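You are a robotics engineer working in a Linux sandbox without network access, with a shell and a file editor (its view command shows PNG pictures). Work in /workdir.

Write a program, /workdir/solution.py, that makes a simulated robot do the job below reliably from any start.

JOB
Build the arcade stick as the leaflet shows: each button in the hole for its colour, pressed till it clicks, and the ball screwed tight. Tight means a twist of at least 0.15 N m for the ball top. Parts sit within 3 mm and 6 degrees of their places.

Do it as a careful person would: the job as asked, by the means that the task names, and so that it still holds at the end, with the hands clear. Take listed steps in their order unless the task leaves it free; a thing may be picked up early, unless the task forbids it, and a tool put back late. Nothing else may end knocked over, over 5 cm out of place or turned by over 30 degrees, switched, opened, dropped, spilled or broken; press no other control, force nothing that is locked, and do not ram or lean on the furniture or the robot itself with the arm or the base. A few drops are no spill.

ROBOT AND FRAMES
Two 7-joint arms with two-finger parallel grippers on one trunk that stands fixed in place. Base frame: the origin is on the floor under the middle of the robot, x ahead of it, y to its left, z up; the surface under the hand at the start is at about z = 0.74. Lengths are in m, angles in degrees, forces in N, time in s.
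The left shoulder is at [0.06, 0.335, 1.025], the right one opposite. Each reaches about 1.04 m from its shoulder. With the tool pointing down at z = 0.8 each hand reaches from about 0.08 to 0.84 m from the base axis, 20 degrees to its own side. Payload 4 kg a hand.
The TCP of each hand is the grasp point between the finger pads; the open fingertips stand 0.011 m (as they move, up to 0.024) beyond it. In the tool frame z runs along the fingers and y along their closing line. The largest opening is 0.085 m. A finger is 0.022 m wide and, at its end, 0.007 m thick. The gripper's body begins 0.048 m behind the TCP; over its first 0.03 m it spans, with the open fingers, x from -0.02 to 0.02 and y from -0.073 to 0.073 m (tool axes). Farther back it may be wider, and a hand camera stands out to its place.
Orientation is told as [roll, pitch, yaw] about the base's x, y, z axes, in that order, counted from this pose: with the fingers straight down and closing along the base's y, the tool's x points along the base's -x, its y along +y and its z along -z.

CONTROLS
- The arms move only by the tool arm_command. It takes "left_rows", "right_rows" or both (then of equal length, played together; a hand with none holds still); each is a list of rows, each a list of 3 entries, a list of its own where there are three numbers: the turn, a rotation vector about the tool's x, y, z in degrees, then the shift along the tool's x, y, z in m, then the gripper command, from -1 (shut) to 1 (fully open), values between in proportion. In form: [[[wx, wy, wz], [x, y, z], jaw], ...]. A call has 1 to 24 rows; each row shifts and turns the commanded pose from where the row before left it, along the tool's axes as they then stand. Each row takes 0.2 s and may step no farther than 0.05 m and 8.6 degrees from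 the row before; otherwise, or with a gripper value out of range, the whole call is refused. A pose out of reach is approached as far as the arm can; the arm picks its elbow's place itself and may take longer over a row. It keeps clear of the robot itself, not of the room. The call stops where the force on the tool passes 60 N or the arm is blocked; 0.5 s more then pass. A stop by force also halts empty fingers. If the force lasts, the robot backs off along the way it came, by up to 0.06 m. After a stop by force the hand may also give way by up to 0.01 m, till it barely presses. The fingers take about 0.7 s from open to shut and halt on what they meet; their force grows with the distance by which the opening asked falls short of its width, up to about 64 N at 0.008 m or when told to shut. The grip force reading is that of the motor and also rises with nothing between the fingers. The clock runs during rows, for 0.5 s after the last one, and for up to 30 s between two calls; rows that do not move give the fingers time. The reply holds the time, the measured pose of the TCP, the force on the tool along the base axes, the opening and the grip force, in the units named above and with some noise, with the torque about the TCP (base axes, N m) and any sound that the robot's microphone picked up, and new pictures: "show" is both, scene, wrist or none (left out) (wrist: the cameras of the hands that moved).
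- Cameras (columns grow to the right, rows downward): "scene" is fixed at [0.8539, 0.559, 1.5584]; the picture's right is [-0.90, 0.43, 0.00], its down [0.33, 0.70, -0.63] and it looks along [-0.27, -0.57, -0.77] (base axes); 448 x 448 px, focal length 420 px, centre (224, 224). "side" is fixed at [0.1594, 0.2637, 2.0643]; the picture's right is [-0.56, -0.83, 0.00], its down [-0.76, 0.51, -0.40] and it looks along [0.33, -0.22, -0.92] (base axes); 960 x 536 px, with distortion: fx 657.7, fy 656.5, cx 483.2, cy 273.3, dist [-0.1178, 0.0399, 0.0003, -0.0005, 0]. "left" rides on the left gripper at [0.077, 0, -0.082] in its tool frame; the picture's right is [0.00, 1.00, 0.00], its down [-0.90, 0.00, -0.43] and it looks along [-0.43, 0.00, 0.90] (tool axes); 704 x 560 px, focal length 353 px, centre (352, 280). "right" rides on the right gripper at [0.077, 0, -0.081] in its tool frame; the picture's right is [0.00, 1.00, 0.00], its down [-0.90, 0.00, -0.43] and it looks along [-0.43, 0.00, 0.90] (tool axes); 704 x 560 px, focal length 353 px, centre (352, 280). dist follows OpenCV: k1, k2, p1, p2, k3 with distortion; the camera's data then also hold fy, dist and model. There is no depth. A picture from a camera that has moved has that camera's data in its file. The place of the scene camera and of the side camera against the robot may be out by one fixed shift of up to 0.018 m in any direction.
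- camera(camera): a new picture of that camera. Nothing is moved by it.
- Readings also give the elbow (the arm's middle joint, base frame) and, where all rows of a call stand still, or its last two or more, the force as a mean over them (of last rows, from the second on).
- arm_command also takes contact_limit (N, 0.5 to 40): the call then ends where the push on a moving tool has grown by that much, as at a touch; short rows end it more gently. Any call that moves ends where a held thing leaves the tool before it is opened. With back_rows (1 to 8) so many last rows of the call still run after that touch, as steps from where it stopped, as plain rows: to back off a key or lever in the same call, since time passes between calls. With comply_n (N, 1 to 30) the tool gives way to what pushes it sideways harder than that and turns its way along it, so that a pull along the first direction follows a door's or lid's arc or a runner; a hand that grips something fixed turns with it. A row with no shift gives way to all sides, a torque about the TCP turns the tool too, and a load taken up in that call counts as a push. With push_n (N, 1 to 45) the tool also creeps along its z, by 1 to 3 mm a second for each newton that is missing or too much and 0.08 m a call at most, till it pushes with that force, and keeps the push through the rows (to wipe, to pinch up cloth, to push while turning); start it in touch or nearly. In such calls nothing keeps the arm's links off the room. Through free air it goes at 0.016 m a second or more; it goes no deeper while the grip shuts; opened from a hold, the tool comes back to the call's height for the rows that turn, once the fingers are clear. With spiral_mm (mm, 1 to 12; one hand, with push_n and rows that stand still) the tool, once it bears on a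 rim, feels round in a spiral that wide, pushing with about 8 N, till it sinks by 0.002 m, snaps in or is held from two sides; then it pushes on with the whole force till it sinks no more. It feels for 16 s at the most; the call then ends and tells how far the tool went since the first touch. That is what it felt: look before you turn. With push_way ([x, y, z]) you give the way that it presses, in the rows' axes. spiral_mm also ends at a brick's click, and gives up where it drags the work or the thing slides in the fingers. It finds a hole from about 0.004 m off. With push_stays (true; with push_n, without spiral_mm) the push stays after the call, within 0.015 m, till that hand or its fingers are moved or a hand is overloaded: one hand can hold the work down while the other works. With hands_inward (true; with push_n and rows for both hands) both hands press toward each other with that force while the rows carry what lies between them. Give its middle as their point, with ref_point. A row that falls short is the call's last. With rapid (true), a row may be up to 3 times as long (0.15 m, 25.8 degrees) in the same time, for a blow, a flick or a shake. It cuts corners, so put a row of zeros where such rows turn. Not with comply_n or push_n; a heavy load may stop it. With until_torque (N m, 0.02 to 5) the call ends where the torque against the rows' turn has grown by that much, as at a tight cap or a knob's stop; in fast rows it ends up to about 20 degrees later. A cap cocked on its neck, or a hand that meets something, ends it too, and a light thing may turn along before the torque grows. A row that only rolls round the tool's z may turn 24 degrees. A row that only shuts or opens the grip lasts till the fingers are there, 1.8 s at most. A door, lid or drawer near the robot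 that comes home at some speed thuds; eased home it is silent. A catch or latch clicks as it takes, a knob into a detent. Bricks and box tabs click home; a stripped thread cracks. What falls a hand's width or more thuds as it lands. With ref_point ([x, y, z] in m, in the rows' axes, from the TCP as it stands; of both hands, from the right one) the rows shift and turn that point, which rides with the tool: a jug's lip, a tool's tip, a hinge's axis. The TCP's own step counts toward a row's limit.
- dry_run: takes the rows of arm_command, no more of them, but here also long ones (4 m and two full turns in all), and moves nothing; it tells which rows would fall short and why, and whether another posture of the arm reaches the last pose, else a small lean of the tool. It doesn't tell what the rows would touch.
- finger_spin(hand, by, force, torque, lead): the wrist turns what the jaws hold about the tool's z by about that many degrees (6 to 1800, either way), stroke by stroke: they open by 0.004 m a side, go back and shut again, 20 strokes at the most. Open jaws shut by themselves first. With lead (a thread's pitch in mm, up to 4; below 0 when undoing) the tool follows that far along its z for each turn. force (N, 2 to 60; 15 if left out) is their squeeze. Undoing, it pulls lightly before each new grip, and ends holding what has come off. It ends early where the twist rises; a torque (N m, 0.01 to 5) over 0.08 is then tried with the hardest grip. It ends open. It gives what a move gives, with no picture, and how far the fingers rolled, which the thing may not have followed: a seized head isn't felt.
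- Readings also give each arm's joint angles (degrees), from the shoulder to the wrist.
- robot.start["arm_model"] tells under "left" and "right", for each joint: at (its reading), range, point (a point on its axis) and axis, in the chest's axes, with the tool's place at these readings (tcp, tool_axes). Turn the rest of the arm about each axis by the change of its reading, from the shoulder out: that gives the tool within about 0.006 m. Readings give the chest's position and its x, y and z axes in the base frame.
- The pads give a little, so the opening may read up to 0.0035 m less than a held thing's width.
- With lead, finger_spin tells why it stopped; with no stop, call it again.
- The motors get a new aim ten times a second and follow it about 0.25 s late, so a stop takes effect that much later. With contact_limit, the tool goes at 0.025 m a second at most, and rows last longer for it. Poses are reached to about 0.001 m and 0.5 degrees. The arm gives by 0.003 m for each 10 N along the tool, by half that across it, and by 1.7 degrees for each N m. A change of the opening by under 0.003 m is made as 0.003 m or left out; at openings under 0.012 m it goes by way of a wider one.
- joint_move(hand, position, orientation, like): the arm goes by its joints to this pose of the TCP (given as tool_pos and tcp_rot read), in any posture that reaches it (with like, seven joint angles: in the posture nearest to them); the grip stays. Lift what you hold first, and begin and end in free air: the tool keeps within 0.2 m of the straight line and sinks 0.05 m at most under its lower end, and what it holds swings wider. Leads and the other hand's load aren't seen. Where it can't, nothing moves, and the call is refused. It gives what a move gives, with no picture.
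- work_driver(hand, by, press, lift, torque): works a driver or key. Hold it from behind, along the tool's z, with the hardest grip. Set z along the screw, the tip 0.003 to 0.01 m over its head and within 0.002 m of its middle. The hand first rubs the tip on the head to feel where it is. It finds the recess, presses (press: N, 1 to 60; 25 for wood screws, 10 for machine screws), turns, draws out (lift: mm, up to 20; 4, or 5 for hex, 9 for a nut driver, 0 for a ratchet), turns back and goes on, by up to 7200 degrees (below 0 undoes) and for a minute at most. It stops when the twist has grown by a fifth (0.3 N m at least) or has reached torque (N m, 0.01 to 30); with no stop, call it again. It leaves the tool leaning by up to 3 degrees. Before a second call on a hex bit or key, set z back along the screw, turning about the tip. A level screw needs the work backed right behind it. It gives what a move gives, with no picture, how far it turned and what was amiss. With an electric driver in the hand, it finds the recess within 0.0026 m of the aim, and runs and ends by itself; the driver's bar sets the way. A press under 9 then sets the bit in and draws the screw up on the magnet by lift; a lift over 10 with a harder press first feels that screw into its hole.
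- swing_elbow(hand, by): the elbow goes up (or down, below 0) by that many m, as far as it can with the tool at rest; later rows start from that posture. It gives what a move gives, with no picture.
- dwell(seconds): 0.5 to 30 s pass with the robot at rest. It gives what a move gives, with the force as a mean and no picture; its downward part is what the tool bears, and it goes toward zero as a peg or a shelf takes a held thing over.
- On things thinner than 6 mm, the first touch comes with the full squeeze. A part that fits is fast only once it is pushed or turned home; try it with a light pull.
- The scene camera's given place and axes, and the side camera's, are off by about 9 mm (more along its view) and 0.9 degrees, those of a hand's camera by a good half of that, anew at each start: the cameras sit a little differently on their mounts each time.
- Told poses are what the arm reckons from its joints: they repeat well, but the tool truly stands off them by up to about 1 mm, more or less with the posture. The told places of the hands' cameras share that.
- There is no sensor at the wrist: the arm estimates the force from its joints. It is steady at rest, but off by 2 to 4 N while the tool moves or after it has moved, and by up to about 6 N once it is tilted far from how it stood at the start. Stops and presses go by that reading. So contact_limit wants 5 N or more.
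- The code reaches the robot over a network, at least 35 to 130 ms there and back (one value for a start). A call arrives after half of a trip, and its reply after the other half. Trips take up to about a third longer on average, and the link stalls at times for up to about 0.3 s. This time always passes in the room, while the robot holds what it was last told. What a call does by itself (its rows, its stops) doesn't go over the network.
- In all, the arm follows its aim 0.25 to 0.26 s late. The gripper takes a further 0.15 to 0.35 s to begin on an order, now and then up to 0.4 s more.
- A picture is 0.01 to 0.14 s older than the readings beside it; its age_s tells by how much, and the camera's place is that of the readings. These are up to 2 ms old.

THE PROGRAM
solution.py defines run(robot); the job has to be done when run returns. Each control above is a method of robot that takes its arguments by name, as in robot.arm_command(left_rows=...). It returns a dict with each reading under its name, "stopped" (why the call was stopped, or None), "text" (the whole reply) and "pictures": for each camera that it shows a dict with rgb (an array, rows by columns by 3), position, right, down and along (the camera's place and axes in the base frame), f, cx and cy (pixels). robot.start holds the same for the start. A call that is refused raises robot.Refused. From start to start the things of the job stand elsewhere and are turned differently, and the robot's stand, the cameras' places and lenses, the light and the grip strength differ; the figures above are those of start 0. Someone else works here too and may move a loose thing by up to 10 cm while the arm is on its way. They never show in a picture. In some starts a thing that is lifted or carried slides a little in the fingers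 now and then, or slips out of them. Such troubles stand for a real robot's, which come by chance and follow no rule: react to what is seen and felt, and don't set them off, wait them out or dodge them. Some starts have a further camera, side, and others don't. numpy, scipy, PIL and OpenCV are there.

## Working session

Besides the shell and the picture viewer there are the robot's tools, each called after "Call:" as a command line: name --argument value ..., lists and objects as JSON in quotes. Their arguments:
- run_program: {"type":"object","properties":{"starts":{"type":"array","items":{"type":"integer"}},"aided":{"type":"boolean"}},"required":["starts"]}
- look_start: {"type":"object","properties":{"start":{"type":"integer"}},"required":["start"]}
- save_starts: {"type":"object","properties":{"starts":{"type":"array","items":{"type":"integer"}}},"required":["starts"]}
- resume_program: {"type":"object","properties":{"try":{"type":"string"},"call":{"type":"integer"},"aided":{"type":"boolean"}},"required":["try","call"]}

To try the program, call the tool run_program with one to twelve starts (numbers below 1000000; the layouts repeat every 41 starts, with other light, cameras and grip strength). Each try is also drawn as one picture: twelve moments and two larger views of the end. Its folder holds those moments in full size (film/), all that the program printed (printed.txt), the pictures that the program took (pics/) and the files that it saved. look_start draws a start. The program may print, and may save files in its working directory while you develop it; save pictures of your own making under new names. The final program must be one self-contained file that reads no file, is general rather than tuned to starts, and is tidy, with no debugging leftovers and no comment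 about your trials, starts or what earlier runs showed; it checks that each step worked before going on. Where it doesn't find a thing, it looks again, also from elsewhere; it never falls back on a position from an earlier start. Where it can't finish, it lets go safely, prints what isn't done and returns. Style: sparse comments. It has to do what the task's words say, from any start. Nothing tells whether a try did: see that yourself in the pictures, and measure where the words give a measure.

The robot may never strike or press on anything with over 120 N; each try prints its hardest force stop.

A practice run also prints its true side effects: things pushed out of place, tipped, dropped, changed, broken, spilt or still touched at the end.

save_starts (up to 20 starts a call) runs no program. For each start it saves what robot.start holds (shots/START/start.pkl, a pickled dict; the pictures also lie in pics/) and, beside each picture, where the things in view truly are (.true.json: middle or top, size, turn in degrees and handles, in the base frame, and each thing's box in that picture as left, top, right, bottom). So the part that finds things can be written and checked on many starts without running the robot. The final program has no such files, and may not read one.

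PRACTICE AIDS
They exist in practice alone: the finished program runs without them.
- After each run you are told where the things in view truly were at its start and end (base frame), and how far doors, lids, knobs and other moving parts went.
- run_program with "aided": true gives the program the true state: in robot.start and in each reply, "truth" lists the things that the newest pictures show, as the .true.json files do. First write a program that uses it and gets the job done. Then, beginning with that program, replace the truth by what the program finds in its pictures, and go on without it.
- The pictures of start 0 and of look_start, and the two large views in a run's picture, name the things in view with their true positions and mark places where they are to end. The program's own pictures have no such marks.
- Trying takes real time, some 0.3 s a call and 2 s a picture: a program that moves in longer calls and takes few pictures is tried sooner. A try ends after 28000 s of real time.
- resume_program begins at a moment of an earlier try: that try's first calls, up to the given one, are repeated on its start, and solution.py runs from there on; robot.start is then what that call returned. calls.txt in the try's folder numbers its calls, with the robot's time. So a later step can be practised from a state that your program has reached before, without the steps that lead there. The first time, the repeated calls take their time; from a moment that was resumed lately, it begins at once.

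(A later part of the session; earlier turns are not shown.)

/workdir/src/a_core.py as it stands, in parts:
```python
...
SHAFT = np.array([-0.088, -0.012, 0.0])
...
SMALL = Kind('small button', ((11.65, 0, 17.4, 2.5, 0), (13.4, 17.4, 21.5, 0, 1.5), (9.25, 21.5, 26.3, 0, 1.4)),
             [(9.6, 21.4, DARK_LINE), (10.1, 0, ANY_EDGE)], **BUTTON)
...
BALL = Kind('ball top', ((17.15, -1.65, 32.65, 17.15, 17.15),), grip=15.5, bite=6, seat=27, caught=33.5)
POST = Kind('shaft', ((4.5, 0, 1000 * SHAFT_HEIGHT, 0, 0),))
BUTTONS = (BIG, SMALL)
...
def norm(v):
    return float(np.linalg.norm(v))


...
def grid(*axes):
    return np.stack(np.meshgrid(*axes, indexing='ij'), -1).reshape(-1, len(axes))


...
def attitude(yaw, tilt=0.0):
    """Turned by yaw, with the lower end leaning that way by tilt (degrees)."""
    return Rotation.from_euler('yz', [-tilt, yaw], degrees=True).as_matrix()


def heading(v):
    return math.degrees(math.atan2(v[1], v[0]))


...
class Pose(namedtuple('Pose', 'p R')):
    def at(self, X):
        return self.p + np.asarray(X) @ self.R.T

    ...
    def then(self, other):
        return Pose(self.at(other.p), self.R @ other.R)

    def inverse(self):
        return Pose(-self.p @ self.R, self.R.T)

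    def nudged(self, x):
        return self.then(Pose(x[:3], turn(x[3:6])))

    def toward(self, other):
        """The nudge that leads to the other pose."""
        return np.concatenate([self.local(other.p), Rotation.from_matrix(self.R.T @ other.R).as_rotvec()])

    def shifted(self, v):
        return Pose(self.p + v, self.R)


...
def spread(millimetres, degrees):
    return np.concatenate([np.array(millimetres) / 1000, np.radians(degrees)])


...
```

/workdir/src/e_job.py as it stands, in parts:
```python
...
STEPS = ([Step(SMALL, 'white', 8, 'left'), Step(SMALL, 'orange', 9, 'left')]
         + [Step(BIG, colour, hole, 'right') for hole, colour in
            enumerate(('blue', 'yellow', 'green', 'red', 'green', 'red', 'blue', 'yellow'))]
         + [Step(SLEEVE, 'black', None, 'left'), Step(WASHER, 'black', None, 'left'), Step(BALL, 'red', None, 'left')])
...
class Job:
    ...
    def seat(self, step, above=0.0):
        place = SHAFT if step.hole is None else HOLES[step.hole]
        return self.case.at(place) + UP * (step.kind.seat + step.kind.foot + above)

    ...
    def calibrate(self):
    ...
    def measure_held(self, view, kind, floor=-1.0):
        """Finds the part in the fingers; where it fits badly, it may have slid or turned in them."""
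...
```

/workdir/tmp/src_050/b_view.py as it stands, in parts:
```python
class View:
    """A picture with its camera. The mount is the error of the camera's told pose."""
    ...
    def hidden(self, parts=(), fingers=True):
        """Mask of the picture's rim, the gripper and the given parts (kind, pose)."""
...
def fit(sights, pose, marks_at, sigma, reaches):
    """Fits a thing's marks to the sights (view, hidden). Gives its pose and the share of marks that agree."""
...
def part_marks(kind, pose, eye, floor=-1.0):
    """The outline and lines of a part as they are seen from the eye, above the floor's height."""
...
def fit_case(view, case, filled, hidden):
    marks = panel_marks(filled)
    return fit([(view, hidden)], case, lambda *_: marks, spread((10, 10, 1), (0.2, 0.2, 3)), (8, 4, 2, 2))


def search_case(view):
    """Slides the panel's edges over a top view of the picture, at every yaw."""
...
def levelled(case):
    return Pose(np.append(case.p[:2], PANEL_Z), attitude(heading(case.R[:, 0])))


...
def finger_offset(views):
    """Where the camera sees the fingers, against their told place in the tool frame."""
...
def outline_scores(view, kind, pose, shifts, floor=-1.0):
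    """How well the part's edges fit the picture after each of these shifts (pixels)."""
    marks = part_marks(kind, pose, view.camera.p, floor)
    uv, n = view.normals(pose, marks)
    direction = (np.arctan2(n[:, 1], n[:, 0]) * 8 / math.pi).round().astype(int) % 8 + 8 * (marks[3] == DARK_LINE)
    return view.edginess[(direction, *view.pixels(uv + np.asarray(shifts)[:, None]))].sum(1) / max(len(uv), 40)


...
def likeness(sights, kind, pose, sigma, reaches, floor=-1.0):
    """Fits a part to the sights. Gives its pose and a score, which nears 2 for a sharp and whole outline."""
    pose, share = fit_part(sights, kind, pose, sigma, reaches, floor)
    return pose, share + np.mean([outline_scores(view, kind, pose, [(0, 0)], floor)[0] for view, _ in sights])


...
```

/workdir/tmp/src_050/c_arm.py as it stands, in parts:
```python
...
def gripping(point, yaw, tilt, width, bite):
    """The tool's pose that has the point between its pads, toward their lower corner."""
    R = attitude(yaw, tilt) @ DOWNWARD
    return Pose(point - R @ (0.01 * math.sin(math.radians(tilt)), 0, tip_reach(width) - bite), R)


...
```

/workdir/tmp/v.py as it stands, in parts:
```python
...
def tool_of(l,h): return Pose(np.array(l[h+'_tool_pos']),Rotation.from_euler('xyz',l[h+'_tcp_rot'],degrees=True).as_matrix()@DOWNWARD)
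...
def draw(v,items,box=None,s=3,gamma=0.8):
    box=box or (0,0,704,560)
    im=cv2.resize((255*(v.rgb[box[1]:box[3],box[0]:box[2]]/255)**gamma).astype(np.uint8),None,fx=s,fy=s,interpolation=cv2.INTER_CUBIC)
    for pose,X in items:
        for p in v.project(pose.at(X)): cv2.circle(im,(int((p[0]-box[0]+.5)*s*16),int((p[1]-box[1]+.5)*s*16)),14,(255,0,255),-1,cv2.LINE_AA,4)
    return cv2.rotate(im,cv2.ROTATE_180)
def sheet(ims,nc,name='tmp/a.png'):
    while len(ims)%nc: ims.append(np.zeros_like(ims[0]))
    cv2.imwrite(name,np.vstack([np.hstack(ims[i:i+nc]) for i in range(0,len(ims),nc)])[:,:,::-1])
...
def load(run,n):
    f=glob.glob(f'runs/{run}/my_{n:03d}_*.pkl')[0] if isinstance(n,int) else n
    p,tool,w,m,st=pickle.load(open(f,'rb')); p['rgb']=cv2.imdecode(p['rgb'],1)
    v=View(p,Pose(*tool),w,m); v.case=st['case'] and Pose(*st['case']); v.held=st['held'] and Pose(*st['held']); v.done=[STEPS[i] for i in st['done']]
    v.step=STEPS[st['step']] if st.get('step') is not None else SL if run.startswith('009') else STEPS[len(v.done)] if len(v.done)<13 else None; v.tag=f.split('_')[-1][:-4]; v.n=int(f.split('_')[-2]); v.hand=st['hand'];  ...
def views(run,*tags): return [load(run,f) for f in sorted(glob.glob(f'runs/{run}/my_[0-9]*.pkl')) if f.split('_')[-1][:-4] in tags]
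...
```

```bash
cd /workdir && sed -n 1,175p src/a_core.py; cat runs/052_start41636/pics/075_left.json; for r in 024 025 026 027 030 040 044; do cat runs/${r}_*/my_log.txt 2>/dev/null | grep "^  held" | awk -v r=$r '{n++; if($(NF-1)<1.05) l++; if($NF!=$(NF-1)) s++} END{print r, n, "low", l+0, "switched", s+0}'; done
```

```text
"""Builds the arcade stick: buttons as the leaflet shows, then sleeve, dust washer and ball."""
import copy
import math
import re
from collections import namedtuple
from functools import cached_property
from itertools import chain

import cv2
import numpy as np
from scipy.ndimage import gaussian_filter1d, map_coordinates
from scipy.spatial.transform import Rotation

UP = np.array([0.0, 0.0, 1.0])
DOWNWARD = np.diag([-1.0, 1.0, -1.0])
TABLE_Z = 0.74
TRAY_Z = TABLE_Z + 0.004
PANEL_Z = TABLE_Z + 0.055
CARRY_Z = PANEL_Z + 0.088
OPEN = 0.085
SPARE = 0.008
SQUEEZE = 0.006
WRIST = 0.3095
REACH = 0.722
PARKS = {1: (0.42, 0.46, 1.0), -1: (0.42, -0.36, 1.0)}
POSTURE = [-20, 15, -15, 100, 5, 68, 145]

# The panel in its own frame. Holes: far row, near row, MENU, START.
HOLES = np.array([(-4, 4, 0), (29, 18, 0), (65, 18, 0), (101, 12, 0), (-8, -35, 0), (25, -21, 0),
                  (61, -21, 0), (97, -27, 0), (-118, 74, 0), (-78, 74, 0)]) / 1000
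HOLE_RADII = [0.015] * 8 + [0.012] * 2
SHAFT = np.array([-0.088, -0.012, 0.0])
SHAFT_HEIGHT = 0.036
CASE_HALF = np.array([0.15, 0.105])
BAND = np.array([(-142.3, -58.25, 0), (-23.07, -77.53, 0), (34, -65.83, 0), (142.3, -77.6, 0)]) / 1000
PLATE = np.array([(-142.3, -55, 0), (-142.3, 97.4, 0), (142.3, 97.4, 0), (142.3, -74, 0)]) / 1000


class Kind:
    """A round part, in mm from its foot: a stack of cylinders (radius, bottom, top, rounding below
    and above), lines on it (radius, height, kind of edge), the height at which it is gripped and
    how far the fingertips reach past that. Its own frame starts at the grip. Its foot ends at the
    seat's height over the panel and may be let go once it is under the caught height. Leans are
    the angles at which it can rest on a flat top."""

    def __init__(self, name, stack, lines=(), grip=0, bite=0, seat=0, caught=0, leans=(0,)):
        self.name, self.leans = name, leans
        self.foot, self.bite, self.seat, self.caught = np.array([grip, bite, seat, caught]) / 1000
        self.stack = (np.array(stack) - (0, grip, grip, 0, 0)) / 1000
        self.lines = [(radius / 1000, (height - grip) / 1000, edge) for radius, height, edge in lines]
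        self.width, self.top = 2 * self.stack[:, 0].max(), self.stack[-1, 2]

    @cached_property
    def rims(self):
        return np.vstack([radius * ring(16) + z * UP for radius, *ends in self.stack[:, :3] for z in ends])

    def depth(self, R):
        """How far its lowest point lies under the grip point when it is turned so."""
        return self.foot if self is BALL else -(self.rims @ R[2]).min()


STEP, DARK_LINE, ORANGE_LINE, ANY_EDGE = range(4)
BUTTON = dict(grip=19.5, bite=5, seat=-17.4, caught=-2.5, leans=(0, 83, 131, 180))
BIG = Kind('button', ((14.6, 0, 17.4, 2.5, 0), (16.35, 17.4, 21.5, 0, 1.5), (12.25, 21.5, 26.3, 0, 1.4)),
           [(12.6, 21.4, DARK_LINE), (13.1, 0, ANY_EDGE)], **BUTTON)
SMALL = Kind('small button', ((11.65, 0, 17.4, 2.5, 0), (13.4, 17.4, 21.5, 0, 1.5), (9.25, 21.5, 26.3, 0, 1.4)),
             [(9.6, 21.4, DARK_LINE), (10.1, 0, ANY_EDGE)], **BUTTON)
SLEEVE = Kind('sleeve', ((6.2, 0, 27.2, 0, 0.5),), [(5.4, 27.2, ANY_EDGE)], grip=19, bite=7, caught=20, leans=(0, 90))
WASHER = Kind('dust washer', ((18.85, 0, 2.2, 0, 0),), [(6.8, 1, ANY_EDGE)], grip=1, bite=4, caught=20)
BALL = Kind('ball top', ((17.15, -1.65, 32.65, 17.15, 17.15),), grip=15.5, bite=6, seat=27, caught=33.5)
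POST = Kind('shaft', ((4.5, 0, 1000 * SHAFT_HEIGHT, 0, 0),))
BUTTONS = (BIG, SMALL)

HUES = {'red': (-15, 12), 'orange': (14, 33), 'yellow': (35, 75), 'green': (95, 175), 'blue': (195, 245)}


class Trouble(Exception):
    """A step did not work this time."""


class OutOfReach(Trouble):
    """A whole search showed no part that this hand can take."""


def unit(v):
    return v / np.linalg.norm(v, axis=-1, keepdims=True)


def norm(v):
    return float(np.linalg.norm(v))


def ring(n):
    a = np.arange(n) * 2 * math.pi / n
    return np.column_stack([np.cos(a), np.sin(a), np.zeros(n)])


def grid(*axes):
    return np.stack(np.meshgrid(*axes, indexing='ij'), -1).reshape(-1, len(axes))


def turn(vector):
    return Rotation.from_rotvec(vector).as_matrix()


def attitude(yaw, tilt=0.0):
    """Turned by yaw, with the lower end leaning that way by tilt (degrees)."""
    return Rotation.from_euler('yz', [-tilt, yaw], degrees=True).as_matrix()


def heading(v):
    return math.degrees(math.atan2(v[1], v[0]))


def lean(axis):
    return math.degrees(math.acos(np.clip(axis[2], -1, 1)))


class Pose(namedtuple('Pose', 'p R')):
    def at(self, X):
        return self.p + np.asarray(X) @ self.R.T

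    def local(self, X):
        return (np.asarray(X) - self.p) @ self.R

    def then(self, other):
        return Pose(self.at(other.p), self.R @ other.R)

    def inverse(self):
        return Pose(-self.p @ self.R, self.R.T)

    def nudged(self, x):
        return self.then(Pose(x[:3], turn(x[3:6])))

    def toward(self, other):
        """The nudge that leads to the other pose."""
        return np.concatenate([self.local(other.p), Rotation.from_matrix(self.R.T @ other.R).as_rotvec()])

    def shifted(self, v):
        return Pose(self.p + v, self.R)


def upright(pose):
    return pose.R[2, 2] > 0.98


def solve(residuals, x, sigma, scale):
    """Robust least squares over pixel residuals, with a prior of x around zero."""
    for _ in range(4):
        r = residuals(x)
        J = np.column_stack([residuals(x + e) - r for e in np.eye(len(x)) * 1e-6]) / 1e-6
        weighted = J.T / (1 + (r / scale) ** 2)
        x = x - np.linalg.solve(weighted @ J + np.diag(sigma ** -2), weighted @ r + x * sigma ** -2)
    return x


def spread(millimetres, degrees):
    return np.concatenate([np.array(millimetres) / 1000, np.radians(degrees)])


def tip_reach(width):
    """How far the fingertips stand beyond the TCP at this opening."""
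    s = width / 0.1142 - 0.099
    return 0.011 + 0.0571 * (math.sqrt(1 - s * s) - 0.764)


def finger_boxes(width):
    """Pad, backing and linkage of the finger at +y, as ranges along the tool's axes."""
    y, z = width / 2, tip_reach(width)
    return (((-0.011, 0.011), (y, y + 0.0075), (z - 0.038, z)),
            ((-0.008, 0.008), (y + 0.007, y + 0.0155), (z - 0.04, z - 0.006)),
            ((-0.014, 0.02), (y, 0.075), (-0.05, z - 0.036)))


{"position": [0.4076, -0.0711, 0.9208], "right": [0.4371, 0.8994, -0.0027], "down": [0.7998, -0.3873, 0.4587], "along": [0.4114, -0.2027, -0.8886], "f": 353.0, "cx": 352.0, "cy": 280.0, "age_s": 0.045}024 136 low 6 switched 3
025 436 low 17 switched 2
026 211 low 25 switched 6
027 471 low 12 switched 2
030 15 low 0 switched 0
040 470 low 19 switched 8
044 39 low 3 switched 1
```

```bash
cd /workdir && sed -n 330,375p src/b_view.py; for f in runs/0{24,25,26,27,40,44}_*/my_log.txt; do awk -v f=$(dirname $f | sed 's/runs.//') '/^STEP/{s=$2" "$3} /^ look/{l=$2" "$3} /^  held/{ if($NF!=$(NF-1)) print "SW ", f, s, l, $0; else if($NF<1.05 && s!~/black|ball/) print "low", f, s, l, $0}' $f; done | cut -c1-170 | sort | head -70
```

```text
def likeness(sights, kind, pose, sigma, reaches, floor=-1.0):
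    """Fits a part to the sights. Gives its pose and a score, which nears 2 for a sharp and whole outline."""
    pose, share = fit_part(sights, kind, pose, sigma, reaches, floor)
    return pose, share + np.mean([outline_scores(view, kind, pose, [(0, 0)], floor)[0] for view, _ in sights])


LEAST = {'white': 0.85, 'black': 1.3, **dict.fromkeys(HUES, 0.95)}
Found = namedtuple('Found', 'kind colour pose score')


def spot(view, hidden, kind, colour, case):
    """All standing parts of this kind and colour in one picture."""
    sigma = spread((3, 3, 0.05), (0.05,) * 3)
    tried, found = [], []
    for guess in guesses(view, hidden, kind, colour, case):
        if len(tried) < 6 and all(norm(view.project(guess.p) - place) > 28 for place in tried):
            tried.append(view.project(guess.p))
            found.append(Found(kind, colour, *likeness([(view, hidden)], kind, guess, sigma, (3, 2),
                                                       floor_under(case, guess.p))))
    return [part for part in found if part.score > LEAST[colour]]


def changes(view, before):
    """Where the picture differs from an earlier one from about the same pose, soft shadows aside."""
    pixels = grid(*map(np.arange, view.shape))[:, ::-1]
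    source = before.project(view.on_level(pixels, TABLE_Z + 0.02)).reshape(*view.shape, 2).astype(np.float32)
    aligned = cv2.remap(before.rgb, source, None, cv2.INTER_LINEAR, borderMode=cv2.BORDER_REPLICATE)
    old, new = (cv2.GaussianBlur(np.log(rgb + 25), (0, 0), 1.3) for rgb in (aligned, view.rgb))
    old += cv2.medianBlur(np.clip((new - old) * 100 + 128, 0, 255).astype(np.uint8), 81) / 100 - 1.28
    return np.maximum(new - cv2.dilate(old, None), cv2.erode(old, None) - new).max(2) > 0.08


def newcomers(view, hidden, before, colour, case):
    """The places at which something of this colour has turned up, the clearest first."""
    fresh = changes(view, before) & view.coloured(colour) & (hidden == 0)
    amount = cv2.GaussianBlur(fresh.astype(np.float32), (0, 0), 7)
    rows, columns = np.nonzero((amount > 0.2) & (amount == cv2.dilate(amount, np.ones((21, 21)))))
    weight = (amount * cv2.GaussianBlur(view.clutter, (0, 0), 8))[rows, columns]
    DEV['weights'] = np.sort(weight)[::-1]  #DEV
    peaks = np.column_stack([columns, rows])[np.argsort(-weight)[:4]]
    places = [high if over(case, high) else low
              for high, low in zip(view.on_level(peaks, PANEL_Z + 0.01), view.on_level(peaks, TABLE_Z + 0.013))]
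    return [place for place in places if 0.26 < place[0] < 0.92 and -0.52 < place[1] < 0.75]

SW  024_start25 red ball 54 in   held [-0.96 -0.09  0.60] [0.00 0.00] 1.01 1.28
SW  024_start30 white small 19 low   held [ 0.17 -0.11 -2.56] [-0.00  0.12] 0.74 1.43
SW  024_start31 black sleeve 76 low   held [-0.29  0.01 -2.64] [-0.05  2.39] 0.70 1.24
SW  025_start38 black dust 103 in   held [-0.03  0.27  4.41] [ 0.01 23.41] 0.42 0.67
SW  025_start38 black dust 105 in   held [0.17 0.06 1.86] [-0.02 22.33] 0.59 0.84
SW  026_start11 black dust 79 low   held [-0.07  0.34 -0.54] [0.00 2.10] 0.86 1.12
SW  026_start22 black dust 212 low   held [-0.35  0.30  2.68] [ 0.05 -2.45] 1.04 1.30
SW  026_start22 black dust 215 low   held [-0.04 -0.02  3.32] [ 0.06 -1.49] 0.61 1.34
SW  026_start22 black dust 218 low   held [ 0.00 -0.19  3.34] [ 0.05 -1.24] 0.51 1.30
SW  026_start24 black dust 115 low   held [-0.06  0.05  1.66] [-0.01 -0.44] 0.99 1.27
SW  026_start27 white small 54 low   held [-0.90 -0.03 -5.40] [-0.00 -0.43] 0.50 1.37
SW  027_start64 green button 51 low   held [-0.73 -0.32 -0.87] [-0.06 -0.51] 0.99 1.51
SW  027_start64 yellow button 44 low   held [ 0.22 -0.21 -2.88] [-0.01 -0.19] 0.87 1.64
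SW  040_start1062 black dust 102 in   held [-0.10 -0.25  4.04] [-0.05  0.33] 0.52 1.02
SW  040_start1062 red button 72 low   held [ 0.43  0.56 -2.83] [-0.06  0.11] 0.62 1.51
SW  040_start1097 red ball 111 low   held [0.81 0.23 1.76] [ 0.00 -0.00] 0.72 1.49
SW  040_start20014 red ball 112 in   held [-0.70 -0.06 -0.79] [ 0.00 -0.00] 0.95 1.32
SW  040_start20019 yellow button 86 low   held [ 0.04  0.27 -2.36] [0.02 0.86] 0.66 1.40
SW  040_start20020 green button 51 low   held [-0.13  0.77 -1.62] [-0.07 -0.11] 0.92 1.44
SW  040_start20020 white small 14 low   held [ 0.23  0.21 -2.75] [0.03 0.08] 0.44 1.53
SW  040_start20035 red ball 112 in   held [-1.05  0.10 -0.19] [-0.00  0.00] 0.98 1.53
SW  044_start30809 black dust 227 low   held [ 0.32 -0.06  3.17] [-0.05  1.25] 0.46 1.37
low 040_start20019 white small 14 low   held [-0.02 -0.62  0.09] [-0.01 -0.66] 0.78 0.78
```

```bash
cd /workdir && cat > tmp/t60.py <<'E'
exec(open('/workdir/tmp/v.py').read())
from PIL import Image
def fv(run,n,width,mount=np.zeros(6),offset=np.zeros(3),hand='left'):
    d=f'runs/{run}/pics/{n}_{hand}'
    j=json.load(open(d+'.json')); j['rgb']=np.asarray(Image.open(d+'.png').convert('RGB'))
    s=pickle.load(open(f'shots/{run.split("start")[1]}/start.pkl','rb'))
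    v0=View(s['pictures'][hand],tool_of(s,hand),0.085,np.zeros(6)); rel=v0.told.inverse().then(v0.tool)
    v=View(j,None,width,mount); v.tool=v.told.then(rel).then(Pose(offset,np.eye(3))); return v
def setup(run,ns,hand='left'):
    v=fv(run,ns[0],0.085); case,share=fit_case(v,search_case(v),[],v.hidden())
    vs=[fv(run,n,0.085) for n in ns[1:]]
    mount,case,share=calibrate(vs,levelled(case),[],[(POST,Pose(case.at(SHAFT),np.eye(3)))])
    return mount,finger_offset(vs),case
if __name__=='__main__':
    run='052_start41636'
    mount,off,case=setup(run,['013','017','020','024','028']); print(mount,off,case.p)
    for group in (['072','075','082'],['200','203','209']):
        job=Job.__new__(Job); job.case=case
        job.held=gripping(np.zeros(3),0,0,SMALL.width,SMALL.bite).inverse()
        ims=[]
        for n in group:
            v=fv(run,n,0.0268,mount,off)
            part=job.measure_held(v,SMALL, case.p[2] if n==group[-1] else -1.0)
            ims.append(draw(v,[(part,part_marks(SMALL,part,v.camera.p)[0])],(285,255,435,405),3,0.55))
        globals().setdefault('allims',[]).extend(ims)
    sheet(allims,3)
E
ls shots | grep -c 41636
```

```text
0
```

Call:
save_starts --starts '[41636,30809]'

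```text
shots/41636: start.pkl, pics/000_scene.true.json, pics/000_right.true.json, pics/000_left.true.json, pics/000_side.true.json
shots/30809: start.pkl, pics/000_scene.true.json, pics/000_right.true.json, pics/000_left.true.json, pics/000_side.true.json
```

```bash
cd /workdir && python3 tmp/t60.py
```

```text
[-0.    0.    0.    0.01  0.   -0.02] [ 0.  0. -0.] [0.56 0.01 0.8 ]
  held [ 0.02 -0.04 -1.56] [ 0.  -0.1] 1.5771871280670164 1.5771871280670164
  held [ 0.02  0.   -0.07] [0.04 0.08] 1.4789143085479737 1.4789143085479737
  held [ 0.04  0.01 -0.07] [0.01 0.27] 1.6126971749159007 1.6126971749159007
  held [ 0.09 -0.07  0.23] [-0.01 -0.25] 1.56260448773702 1.56260448773702
  held [0.02 0.01 0.03] [ 0.02 -0.1 ] 1.5025956360499064 1.5025956360499064
  held [0.02 0.02 0.03] [ 0.01 -0.18] 1.5608365440569005 1.5608365440569005
```

View /workdir/tmp/a.png

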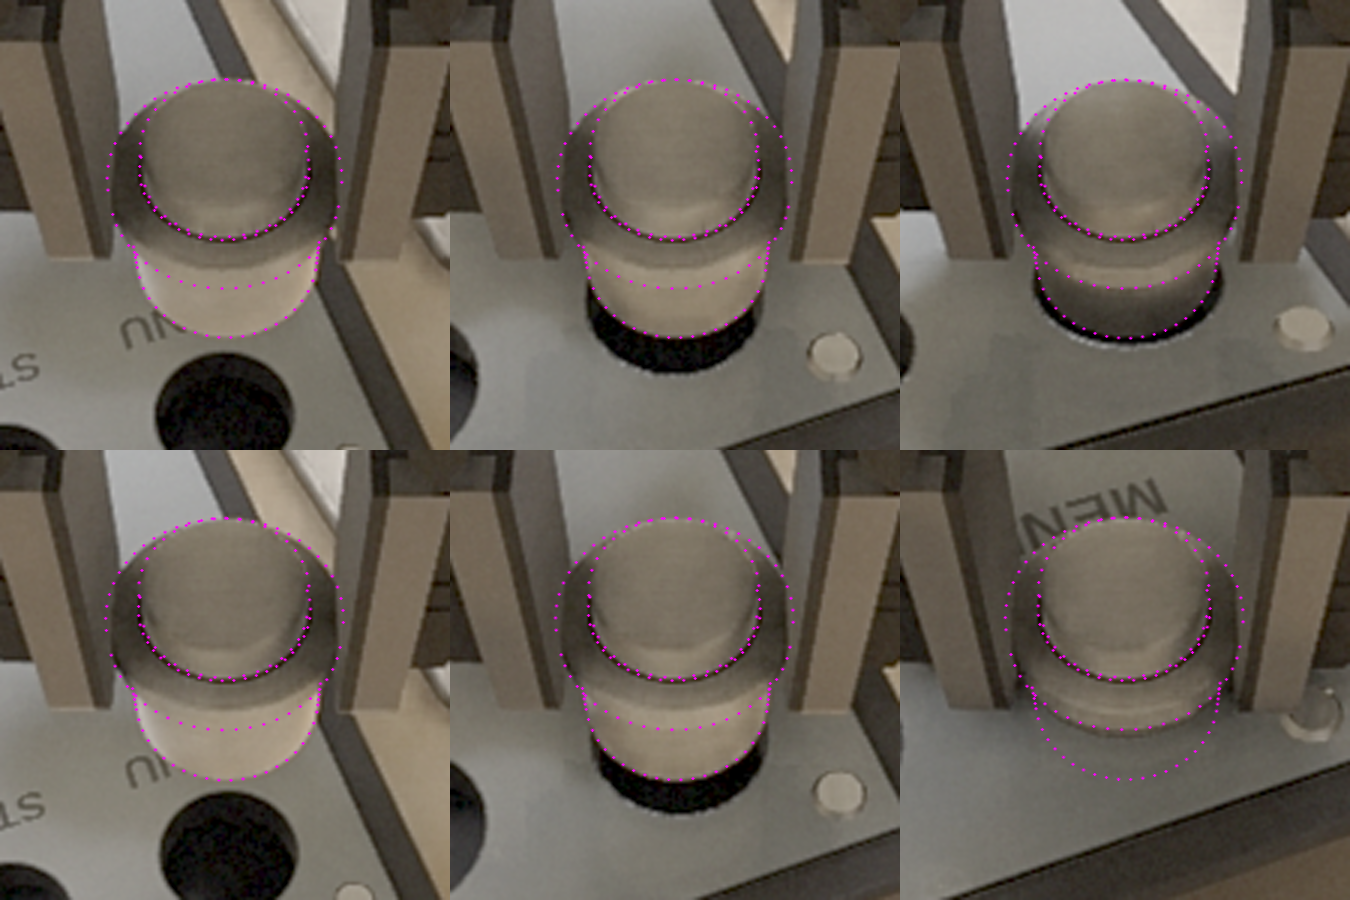

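```bash
cd /workdir && cat > tmp/t61.py <<'E'
src=open('/workdir/tmp/t60.py').read().split("if __name__")[0]; exec(src)
def note(*a): pass
def measure_new(self, view, kind, floor=-1.0):
    sights, was = [(view, view.hidden(fingers=False))], view.tool.then(self.held)
    sigma = spread((0.15, 0.3, 2), (0.2, 2 if kind is not BALL else 0.01, 0.01))
    part, score = likeness(sights, kind, was, sigma, (4, 2, 1.5), floor)
    if score < THRESH:
        fits = []
        for angle in [0] if kind is BALL else np.arange(-3, 4) / 8:
            slid = [was.nudged(x) for x in grid([0], [0], np.arange(-0.006, 0.0061, 0.001), [0], [angle], [0])]
            guess = max(slid, key=lambda at: outline_scores(view, kind, at, [(0, 0)], floor))
            fits.append(likeness(sights, kind, guess, sigma * (3, 1, 1, 1, 2, 1), (6, 4, 2, 1.5), floor))
        other, better = max(fits, key=lambda fit: fit[1])
        if better > score + 0.2:
            part, score = other, better
    self.held = view.tool.inverse().then(part); self.score=score
    return part
if __name__=='__main__':
    run='052_start41636'
    mount,off,case=setup(run,['013','017','020','024','028'])
    vs=[fv(run,n,0.0268,mount,off) for n in ('072','075')]
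    job=Job.__new__(Job); job.held=gripping(np.zeros(3),0,0,SMALL.width,SMALL.bite).inverse(); job.measure_held(vs[0],SMALL); true=job.held
    for name,fn,THRESH in (('old',Job.measure_held,0),('new',measure_new,1.05),('new1.3',measure_new,1.3)):
        print(name); t=time.time()
        for dx in (-0.6,0,0.6):
            row=[]
            for dz in np.arange(-4,4.1,0.5):
                job.held=true.shifted(0).nudged(np.array([dx,0,dz,0,0,0])/1000); out=[]
                for v in vs:
                    fn(job,v,SMALL); e=true.toward(job.held); out.append(np.degrees(e[4]))
                row.append('%3.0f/%3.0f'%tuple(out))
            print(dx,' '.join(row))
        print(time.time()-t)
E
python3 tmp/t61.py
```

```text
old
-0.6  -0/  0  -0/  0  -0/  0  -0/  0  -2/ -0   0/ -0  -0/ -0  -0/ -0  -0/ -0  -0/ -0  -0/ -0  -0/ -0  -0/ -0  -0/ -0  -0/ -0   0/ -0  -0/  0
0  -0/  0   0/  0  -0/  0   0/  0   0/  0   0/  0   0/  0   0/  0   0/  0  -0/  0  -0/  0  -0/  0  -0/  0  -0/  0  -0/  0  -0/  0   0/  0
0.6   0/  0   0/  0   0/  0   0/  0   0/  0   0/  0   0/  0   0/  0   0/  0   0/  0   0/  0   0/  0   0/  0   0/  0   0/  0   0/  0   0/  0
2.8394854068756104
new
-0.6   0/  0   0/  0   0/  0   0/  0  -2/ -0   0/ -0  -0/ -0  -0/ -0  -0/ -0  -0/ -0  -0/ -0  -0/ -0  -0/ -0  -0/ -0  -0/ -0   0/ -0   0/  0
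0   0/  0   0/  0   0/  0   0/  0   0/  0   0/  0   0/  0   0/  0   0/  0  -0/  0  -0/  0  -0/  0  -0/  0  -0/  0   0/  0   0/  0   0/  0
0.6   0/  0   0/  0   0/  0   0/  0   0/  0   0/  0   0/  0   0/  0   0/  0   0/  0   0/  0   0/  0   0/  0   0/  0   0/  0   0/  0   0/  0
4.6106250286102295
new1.3
-0.6   0/  0   0/  0   0/  0   0/  0   0/  0   0/ -0  -0/ -0  -0/ -0  -0/ -0  -0/ -0  -0/ -0  -0/ -0  -0/ -0  -0/ -0  -0/ -0   0/  0   0/  0
0   0/  0   0/  0   0/  0   0/  0   0/  0   0/  0   0/  0   0/  0   0/  0  -0/  0  -0/  0  -0/  0  -0/  0  -0/  0   0/  0   0/  0   0/  0
0.6   0/  0   0/  0   0/  0   0/  0   0/  0   0/  0   0/  0   0/  0   0/  0   0/  0   0/  0   0/  0   0/  0   0/  0   0/  0   0/  0   0/  0
4.959071159362793
```

```bash
cd /workdir && cat > tmp/t62.py <<'E'
exec(open('/workdir/tmp/t61.py').read().split("\nif __name__")[0])
run='052_start41636'
mount,off,case=setup(run,['013','017','020','024','028'])
vs=[fv(run,n,0.0268,mount,off) for n in ('072','075')]
job=Job.__new__(Job); job.held=gripping(np.zeros(3),0,0,SMALL.width,SMALL.bite).inverse(); job.measure_held(vs[0],SMALL); true=job.held
rng=np.random.default_rng(0); starts=[np.array([rng.uniform(-1.3,1.3),rng.uniform(-.5,.5),rng.uniform(-5,5),0,0,0])/1000 for _ in range(600)]
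for name,fn,THRESH in (('old',Job.measure_held,0),('new',measure_new,1.05),('new1.3',measure_new,1.3)):
    bad=[]
    for x in starts:
        job.held=true.nudged(x); out=[]
        for v in vs:
            fn(job,v,SMALL); e=true.toward(job.held); out.append(np.degrees(e[4]))
        if abs(out[1])>3 or abs(e[2])>0.001: bad.append((x[:3]*1000,np.round(out,1),e[:3]*1000))
    print(name,len(bad),'of',len(starts))
    for b in bad[:8]: print('  ',*b)
E
python3 tmp/t62.py
```

```text
old 165 of 600
   [-1.26  0.31  4.13] [-0.9 -0.6] [-1.11 -0.03  1.95]
   [-0.84  0.36  0.41] [-0.  -0.2] [-0.59 -0.03  1.  ]
   [-0.98  0.17  1.47] [-0.  -0.3] [-0.71 -0.03  1.21]
   [-1.08  0.33  2.87] [-0.3 -0.3] [-0.82 -0.04  1.41]
   [-0.78  0.44 -1.35] [-1.5 -0.3] [-0.59 -0.02  1.  ]
   [-0.91  0.47  3.9 ] [-0.7 -0.3] [-0.8  -0.03  1.37]
   [ 0.84 -0.02 -2.68] [0.  0.6] [ 0.69  0.04 -1.24]
   [ 0.78  0.42 -2.34] [0.  0.5] [ 0.66  0.04 -1.18]
new 165 of 600
   [-1.26  0.31  4.13] [-0.9 -0.6] [-1.11 -0.03  1.95]
   [-0.84  0.36  0.41] [-0.  -0.2] [-0.59 -0.03  1.  ]
   [-0.98  0.17  1.47] [-0.  -0.3] [-0.71 -0.03  1.21]
   [-1.08  0.33  2.87] [-0.3 -0.3] [-0.82 -0.04  1.41]
   [-0.78  0.44 -1.35] [-1.5 -0.3] [-0.59 -0.02  1.  ]
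   [-0.91  0.47  3.9 ] [-0.7 -0.3] [-0.8  -0.03  1.37]
   [ 0.84 -0.02 -2.68] [0.  0.6] [ 0.69  0.04 -1.24]
   [ 0.78  0.42 -2.34] [0.  0.5] [ 0.66  0.04 -1.18]
new1.3 146 of 600
   [-0.84  0.36  0.41] [-0.  -0.2] [-0.59 -0.03  1.  ]
   [-0.98  0.17  1.47] [-0.  -0.3] [-0.71 -0.03  1.21]
   [-1.08  0.33  2.87] [-0.3 -0.3] [-0.82 -0.04  1.41]
   [-0.91  0.47  3.9 ] [-0.7 -0.3] [-0.8  -0.03  1.37]
   [ 0.84 -0.02 -2.68] [0.  0.6] [ 0.69  0.04 -1.24]
   [ 0.78  0.42 -2.34] [0.  0.5] [ 0.66  0.04 -1.18]
   [-1.19  0.23  1.14] [ 0.3 -0.3] [-0.9  -0.04  1.54]
   [ 1.01 -0.27 -3.75] [0.2 0.6] [ 0.86  0.04 -1.52]
```

```bash
cd /workdir && sed -i 's/if abs(out\[1\])>3 or abs(e\[2\])>0.001:/if abs(out[1])>3:/; s/range(600)/range(1200)/' tmp/t62.py && python3 tmp/t62.py
```

```text
old 0 of 1200
new 0 of 1200
new1.3 0 of 1200
```

```bash
cd /workdir && cat > tmp/t63.py <<'E'
exec(open('/workdir/tmp/t61.py').read().split("\nif __name__")[0])
run='052_start41636'
mount,off,case=setup(run,['013','017','020','024','028'])
vs=[fv(run,n,0.0268,mount,off) for n in ('072','075')]
job=Job.__new__(Job); job.case=case; job.held=gripping(np.zeros(3),0,0,SMALL.width,SMALL.bite).inverse(); job.measure_held(vs[0],SMALL); true=job.held
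for n,foot in (('072',None),('075',0.008),('203',0.008)):
    v=fv(run,n,0.0268,mount,off); yaw=heading(-v.tool.R[:,0])
    tgt=Pose(job.seat(STEPS[0],(foot or 0.05)-SMALL.seat),attitude(yaw)); h=v.tool.inverse().then(tgt); e=true.toward(h); print(n,e[:3]*1000,np.degrees(e[3:]))
rng=np.random.default_rng(0); starts=[np.array([rng.uniform(-2.5,2.5),rng.uniform(-1.5,1.5),rng.uniform(-5,5),0,0,0])/1000 for _ in range(1200)]
for name,fn,THRESH in (('old',Job.measure_held,0),('new',measure_new,1.05),('new1.3',measure_new,1.3)):
    bad=[]
    for x in starts:
        job.held=true.nudged(x); out=[]
        for v in vs:
            fn(job,v,SMALL); e=true.toward(job.held); out.append(np.degrees(e[4]))
        if abs(out[1])>3: bad.append((x[:3]*1000,np.round(out,1),e[:3]*1000))
    print(name,len(bad),'of',len(starts))
    for b in bad[:8]: print('  ',*b)
E
python3 tmp/t63.py
```

```text
072 [-0.72  0.86  1.88] [ 0.29  0.07 -0.  ]
075 [0.08 0.54 1.06] [0.24 1.97 0.  ]
203 [ 0.71 -0.13  1.11] [ 0.02 -0.12 -0.  ]
old 68 of 1200
   [1.82 1.44 4.57] [-25.2 -25.9] [1.89 0.31 1.01]
   [-2.36  0.66 -4.84] [-4.  -3.4] [-1.54  0.02  1.44]
   [-0.47  1.23 -4.57] [14.6 16.4] [-1.11  0.26 -1.77]
   [-0.06  1.43  2.76] [ 1.3 17.5] [-0.1   0.43 -3.85]
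   [2.29 1.28 2.48] [-25.8 -26.4] [2.09 0.17 0.69]
   [-2.14 -0.    2.44] [2.5 3.9] [-1.99 -0.11  2.49]
   [ 0.78  1.24 -4.35] [14.9 17.5] [-0.22  0.21 -3.59]
   [-0.39  1.13 -4.13] [14.7 16.3] [-1.15  0.25 -1.65]
new 1 of 1200
   [-2.14 -0.    2.44] [2.5 3.9] [-1.99 -0.11  2.49]
new1.3 0 of 1200
```

```bash
cd /workdir && nproc && cat > tmp/t64.py <<'E'
exec(open('/workdir/tmp/t61.py').read().split("\nif __name__")[0])
import os, multiprocessing as mp
cv2.setNumThreads(1)
def one(run):
    global THRESH
    out=[]
    for v in views(run,'low','in'):
        if v.held is None or v.step is None: continue
        kind=v.step.kind; floor=v.case.p[2] if (v.tag=='in' and kind in BUTTONS) else -1.0
        job=Job.__new__(Job); res=[]
        for fn,THRESH in ((Job.measure_held,0),(measure_new,1.05),(measure_new,1.3)):
            job.held=v.held; p=fn(job,v,kind,floor); res.append((v.held.toward(job.held),getattr(job,'score',0)))
        out.append((run,v.n,v.tag,kind.name,res))
    return out
if __name__=='__main__':
    runs=[os.path.basename(d) for r in ('024','025','026','027','040','041','042','044') for d in sorted(glob.glob(f'runs/{r}_*'))]
    with mp.Pool(os.cpu_count()) as pool: rows=sum(pool.map(one,runs),[])
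    pickle.dump(rows,open('tmp/t64.pkl','wb')); print(len(rows))
    f=lambda e:'%5.1f %5.1f %5.1f|%5.1f'%(*e[:3]*1000,np.degrees(e[4]))
    for run,n,tag,name,res in rows:
        d=[max(norm(r[0][:3]-res[0][0][:3])/0.0005,abs(np.degrees(r[0][4]-res[0][0][4]))/1.5) for r in res[1:]]
        if max(d)>1: print(run,n,tag,name,' // '.join(f(r[0])+' %.2f'%r[1] for r in res))
E
OMP_NUM_THREADS=1 OPENBLAS_NUM_THREADS=1 timeout 560 python3 tmp/t64.py
```

```text
2
1857
024_start25 92 in ball top  -0.1   0.0  -0.3| -0.0 0.00 //  -0.1   0.0  -0.3| -0.0 1.21 //  -0.8  -0.1   0.1|  0.0 1.57
024_start30 62 in ball top  -0.1   0.2   0.1| -0.0 0.00 //  -0.1   0.2   0.1| -0.0 1.26 //  -0.8   0.1   0.7| -0.0 1.50
024_start30 64 in ball top  -0.1  -0.4  -0.8| -0.0 0.00 //  -0.1  -0.4  -0.8| -0.0 1.20 //  -0.8  -0.4  -0.2| -0.0 1.44
024_start30 118 in ball top  -0.0  -0.0   0.1|  0.0 0.00 //  -0.0  -0.0   0.1|  0.0 1.06 //  -0.9  -0.1  -0.4|  0.0 1.39
024_start33 70 low dust washer   0.0   0.1   0.2|  5.4 0.00 //   0.0   0.1   0.2|  5.4 1.08 //   0.7   0.2   0.5|  9.3 1.68
024_start33 71 low dust washer   0.0   0.2   0.4|  1.2 0.00 //   0.0   0.2   0.4|  1.2 1.15 //   0.2   0.1   1.0|  4.7 1.56
026_start18 73 low dust washer   0.0  -0.3   0.6|  2.4 0.00 //   0.0  -0.3   0.6|  2.4 1.10 //  -0.1  -0.3  -0.2|  6.1 1.39
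026_start27 54 low small button  -0.9  -0.0  -5.4| -0.4 0.00 //  -1.3  -0.1  -4.8| -1.1 1.41 //  -1.3  -0.1  -4.8| -1.1 1.41
027_start108 110 low ball top  -0.1   0.2   0.7| -0.0 0.00 //  -0.1   0.2   0.7| -0.0 1.28 //   0.3   0.4   1.3|  0.0 1.54
027_start62 21 low small button   0.1  -0.2   0.8| -2.8 0.00 //   0.1  -0.2   0.8| -2.8 1.16 //   1.1  -0.3   0.1| -0.2 1.60
027_start62 124 in ball top  -0.0   0.1   0.7| -0.0 0.00 //  -0.0   0.1   0.7| -0.0 1.28 //  -0.4   0.0  -0.1| -0.0 1.57
027_start64 112 in ball top  -0.1  -0.1  -0.7| -0.0 0.00 //  -0.1  -0.1  -0.7| -0.0 1.27 //  -0.8  -0.2  -0.2|  0.0 1.51
027_start65 110 in ball top  -0.0   0.2  -0.4| -0.0 0.00 //  -0.0   0.2  -0.4| -0.0 1.23 //  -0.6   0.3   0.0| -0.0 1.47
027_start73 121 in ball top  -0.0  -0.2  -0.2| -0.0 0.00 //  -0.0  -0.2  -0.2| -0.0 1.29 //  -1.0  -0.1   0.7| -0.0 1.50
027_start79 114 in ball top  -0.0   0.2   0.2| -0.0 0.00 //  -0.0   0.2   0.2| -0.0 1.15 //  -0.8   0.2   0.5|  0.0 1.49
040_start20019 14 low small button  -0.0  -0.6   0.1| -0.7 0.00 //   0.5  -1.3  -0.3|  0.2 1.42 //   0.5  -1.3  -0.3|  0.2 1.42
040_start20030 51 low button   0.0  -0.2  -1.2|  2.3 0.00 //   0.0  -0.2  -1.2|  2.3 1.10 //   0.2   0.0  -1.8| -1.0 1.48
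041_start1046 30 in ball top  -0.0  -0.0  -0.1| -0.0 0.00 //  -0.0  -0.0  -0.1| -0.0 1.21 //  -0.6  -0.0  -0.7|  0.0 1.53
041_start20019 21 low dust washer   0.1  -0.3   2.9|  4.6 0.00 //   0.1  -0.6   2.2|  2.1 1.18 //   0.1  -0.6   2.2|  2.1 1.18
041_start5 16 in sleeve   0.0   0.2  -0.2|  0.5 0.00 //   0.5  -0.0   4.0|-18.9 1.06 //   0.5  -0.0   4.0|-18.9 1.06
041_start5 28 low ball top  -0.0   0.1   0.0|  0.0 0.00 //  -0.0   0.1   0.0|  0.0 1.22 //   0.2   0.3   1.3| -0.0 1.53
041_start5 29 low ball top   0.0  -0.2   0.4|  0.0 0.00 //   0.0  -0.2   0.4|  0.0 1.21 //   0.6  -0.1   0.1|  0.0 1.49
042_start14 31 low ball top  -0.1  -0.2  -0.0|  0.0 0.00 //  -0.1  -0.2  -0.0|  0.0 1.11 //   0.2  -0.3   1.0| -0.0 1.41
042_start34 28 low ball top  -0.0   0.0  -0.2|  0.0 0.00 //  -0.0   0.0  -0.2|  0.0 1.09 //  -0.1   0.8   0.9| -0.0 1.44
044_start30809 234 low ball top  -0.0  -0.0   1.4| -0.0 0.00 //  -0.0  -0.0   1.4| -0.0 1.19 //   0.2  -0.5   2.0|  0.0 1.60
```

```bash
cd /workdir && cmp solution.py tmp/solution_050.py && python3 - <<'E'
import re
s=open('tmp/t61.py').read()
a=s.index("    if score < THRESH:"); b=s.index("    self.held = view.tool.inverse().then(part); self.score")
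s=s[:a]+'''    for least, turns in (THRESH, [0]), (1.05, np.arange(-3, 4) / 8):
        if score < least and (kind is not BALL or len(turns) == 1):
            nudges = grid([0], [0], np.arange(-0.006, 0.0061, 0.0015), [0], turns, [0])
            guess = max((was.nudged(x) for x in nudges), key=lambda at: outline_scores(view, kind, at, [(0, 0)], floor))
            other, better = likeness(sights, kind, guess, sigma * (3, 1, 1, 1, 2, 1), (6, 4, 2, 1.5), floor)
            if better > score + 0.2:
                part, score = other, better
'''+s[b:]
open('tmp/t61.py','w').write(s)
E
export OMP_NUM_THREADS=1 OPENBLAS_NUM_THREADS=1; timeout 280 python3 tmp/t63.py | grep -v "^   \[.*XXX" | tail -22
```

```text
072 [-0.72  0.86  1.88] [ 0.29  0.07 -0.  ]
075 [0.08 0.54 1.06] [0.24 1.97 0.  ]
203 [ 0.71 -0.13  1.11] [ 0.02 -0.12 -0.  ]
old 68 of 1200
   [1.82 1.44 4.57] [-25.2 -25.9] [1.89 0.31 1.01]
   [-2.36  0.66 -4.84] [-4.  -3.4] [-1.54  0.02  1.44]
   [-0.47  1.23 -4.57] [14.6 16.4] [-1.11  0.26 -1.77]
   [-0.06  1.43  2.76] [ 1.3 17.5] [-0.1   0.43 -3.85]
   [2.29 1.28 2.48] [-25.8 -26.4] [2.09 0.17 0.69]
   [-2.14 -0.    2.44] [2.5 3.9] [-1.99 -0.11  2.49]
   [ 0.78  1.24 -4.35] [14.9 17.5] [-0.22  0.21 -3.59]
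   [-0.39  1.13 -4.13] [14.7 16.3] [-1.15  0.25 -1.65]
new 1 of 1200
   [-2.14 -0.    2.44] [2.5 3.9] [-1.99 -0.11  2.49]
new1.3 0 of 1200
```

```bash
cd /workdir && OMP_NUM_THREADS=1 OPENBLAS_NUM_THREADS=1 timeout 560 python3 tmp/t64.py
```

```text
1857
024_start25 92 in ball top  -0.1   0.0  -0.3| -0.0 0.00 //  -0.1   0.0  -0.3| -0.0 1.21 //  -0.8  -0.1   0.1| -0.0 1.54
024_start30 62 in ball top  -0.1   0.2   0.1| -0.0 0.00 //  -0.1   0.2   0.1| -0.0 1.26 //  -0.8   0.1   0.7| -0.0 1.50
024_start30 64 in ball top  -0.1  -0.4  -0.8| -0.0 0.00 //  -0.1  -0.4  -0.8| -0.0 1.20 //  -0.8  -0.4  -0.2| -0.0 1.45
024_start30 118 in ball top  -0.0  -0.0   0.1|  0.0 0.00 //  -0.0  -0.0   0.1|  0.0 1.06 //  -0.9  -0.1  -0.4|  0.0 1.38
024_start33 70 low dust washer   0.0   0.1   0.2|  5.4 0.00 //   0.0   0.1   0.2|  5.4 1.08 //   0.4   0.2   0.9|  9.5 1.67
024_start33 71 low dust washer   0.0   0.2   0.4|  1.2 0.00 //   0.0   0.2   0.4|  1.2 1.15 //   0.4   0.1   0.9|  4.3 1.51
026_start18 73 low dust washer   0.0  -0.3   0.6|  2.4 0.00 //   0.0  -0.3   0.6|  2.4 1.10 //  -0.0  -0.3  -0.3|  5.9 1.39
027_start108 110 low ball top  -0.1   0.2   0.7| -0.0 0.00 //  -0.1   0.2   0.7| -0.0 1.28 //   0.3   0.4   1.3|  0.0 1.53
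027_start62 21 low small button   0.1  -0.2   0.8| -2.8 0.00 //   0.1  -0.2   0.8| -2.8 1.16 //   1.0  -0.3   0.4|  0.0 1.58
027_start62 124 in ball top  -0.0   0.1   0.7| -0.0 0.00 //  -0.0   0.1   0.7| -0.0 1.28 //  -0.3   0.0  -0.1|  0.0 1.57
027_start64 112 in ball top  -0.1  -0.1  -0.7| -0.0 0.00 //  -0.1  -0.1  -0.7| -0.0 1.27 //  -0.8  -0.2  -0.3|  0.0 1.50
027_start65 110 in ball top  -0.0   0.2  -0.4| -0.0 0.00 //  -0.0   0.2  -0.4| -0.0 1.23 //  -0.6   0.3   0.0| -0.0 1.45
027_start79 114 in ball top  -0.0   0.2   0.2| -0.0 0.00 //  -0.0   0.2   0.2| -0.0 1.15 //  -0.8   0.2   0.6|  0.0 1.57
040_start1026 107 low ball top  -0.0   0.2   1.2| -0.0 0.00 //  -0.0   0.2   1.2| -0.0 1.29 //   0.9   0.2   0.4| -0.0 1.68
040_start20019 14 low small button  -0.0  -0.6   0.1| -0.7 0.00 //   0.5  -1.3  -0.3|  0.2 1.42 //   0.5  -1.3  -0.3|  0.2 1.42
040_start20030 51 low button   0.0  -0.2  -1.2|  2.3 0.00 //   0.0  -0.2  -1.2|  2.3 1.10 //   0.1   0.0  -1.8| -1.0 1.48
041_start1046 30 in ball top  -0.0  -0.0  -0.1| -0.0 0.00 //  -0.0  -0.0  -0.1| -0.0 1.21 //  -0.6  -0.0  -0.7|  0.0 1.53
041_start20019 21 low dust washer   0.1  -0.3   2.9|  4.6 0.00 //   0.1  -0.6   2.1|  2.1 1.15 //   0.1  -0.6   2.1|  2.1 1.15
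041_start5 28 low ball top  -0.0   0.1   0.0|  0.0 0.00 //  -0.0   0.1   0.0|  0.0 1.22 //   0.2   0.3   1.3| -0.0 1.52
042_start14 31 low ball top  -0.1  -0.2  -0.0|  0.0 0.00 //  -0.1  -0.2  -0.0|  0.0 1.11 //   0.1  -0.3   1.1| -0.0 1.42
042_start20020 29 low ball top   0.0  -0.2   1.4|  0.0 0.00 //   0.0  -0.2   1.4|  0.0 1.06 //   0.2  -0.7   1.8|  0.0 1.27
042_start34 28 low ball top  -0.0   0.0  -0.2|  0.0 0.00 //  -0.0   0.0  -0.2|  0.0 1.09 //  -0.1   0.8   0.9| -0.0 1.44
044_start30809 234 low ball top  -0.0  -0.0   1.4| -0.0 0.00 //  -0.0  -0.0   1.4| -0.0 1.19 //   0.2  -0.5   2.0|  0.0 1.60
```

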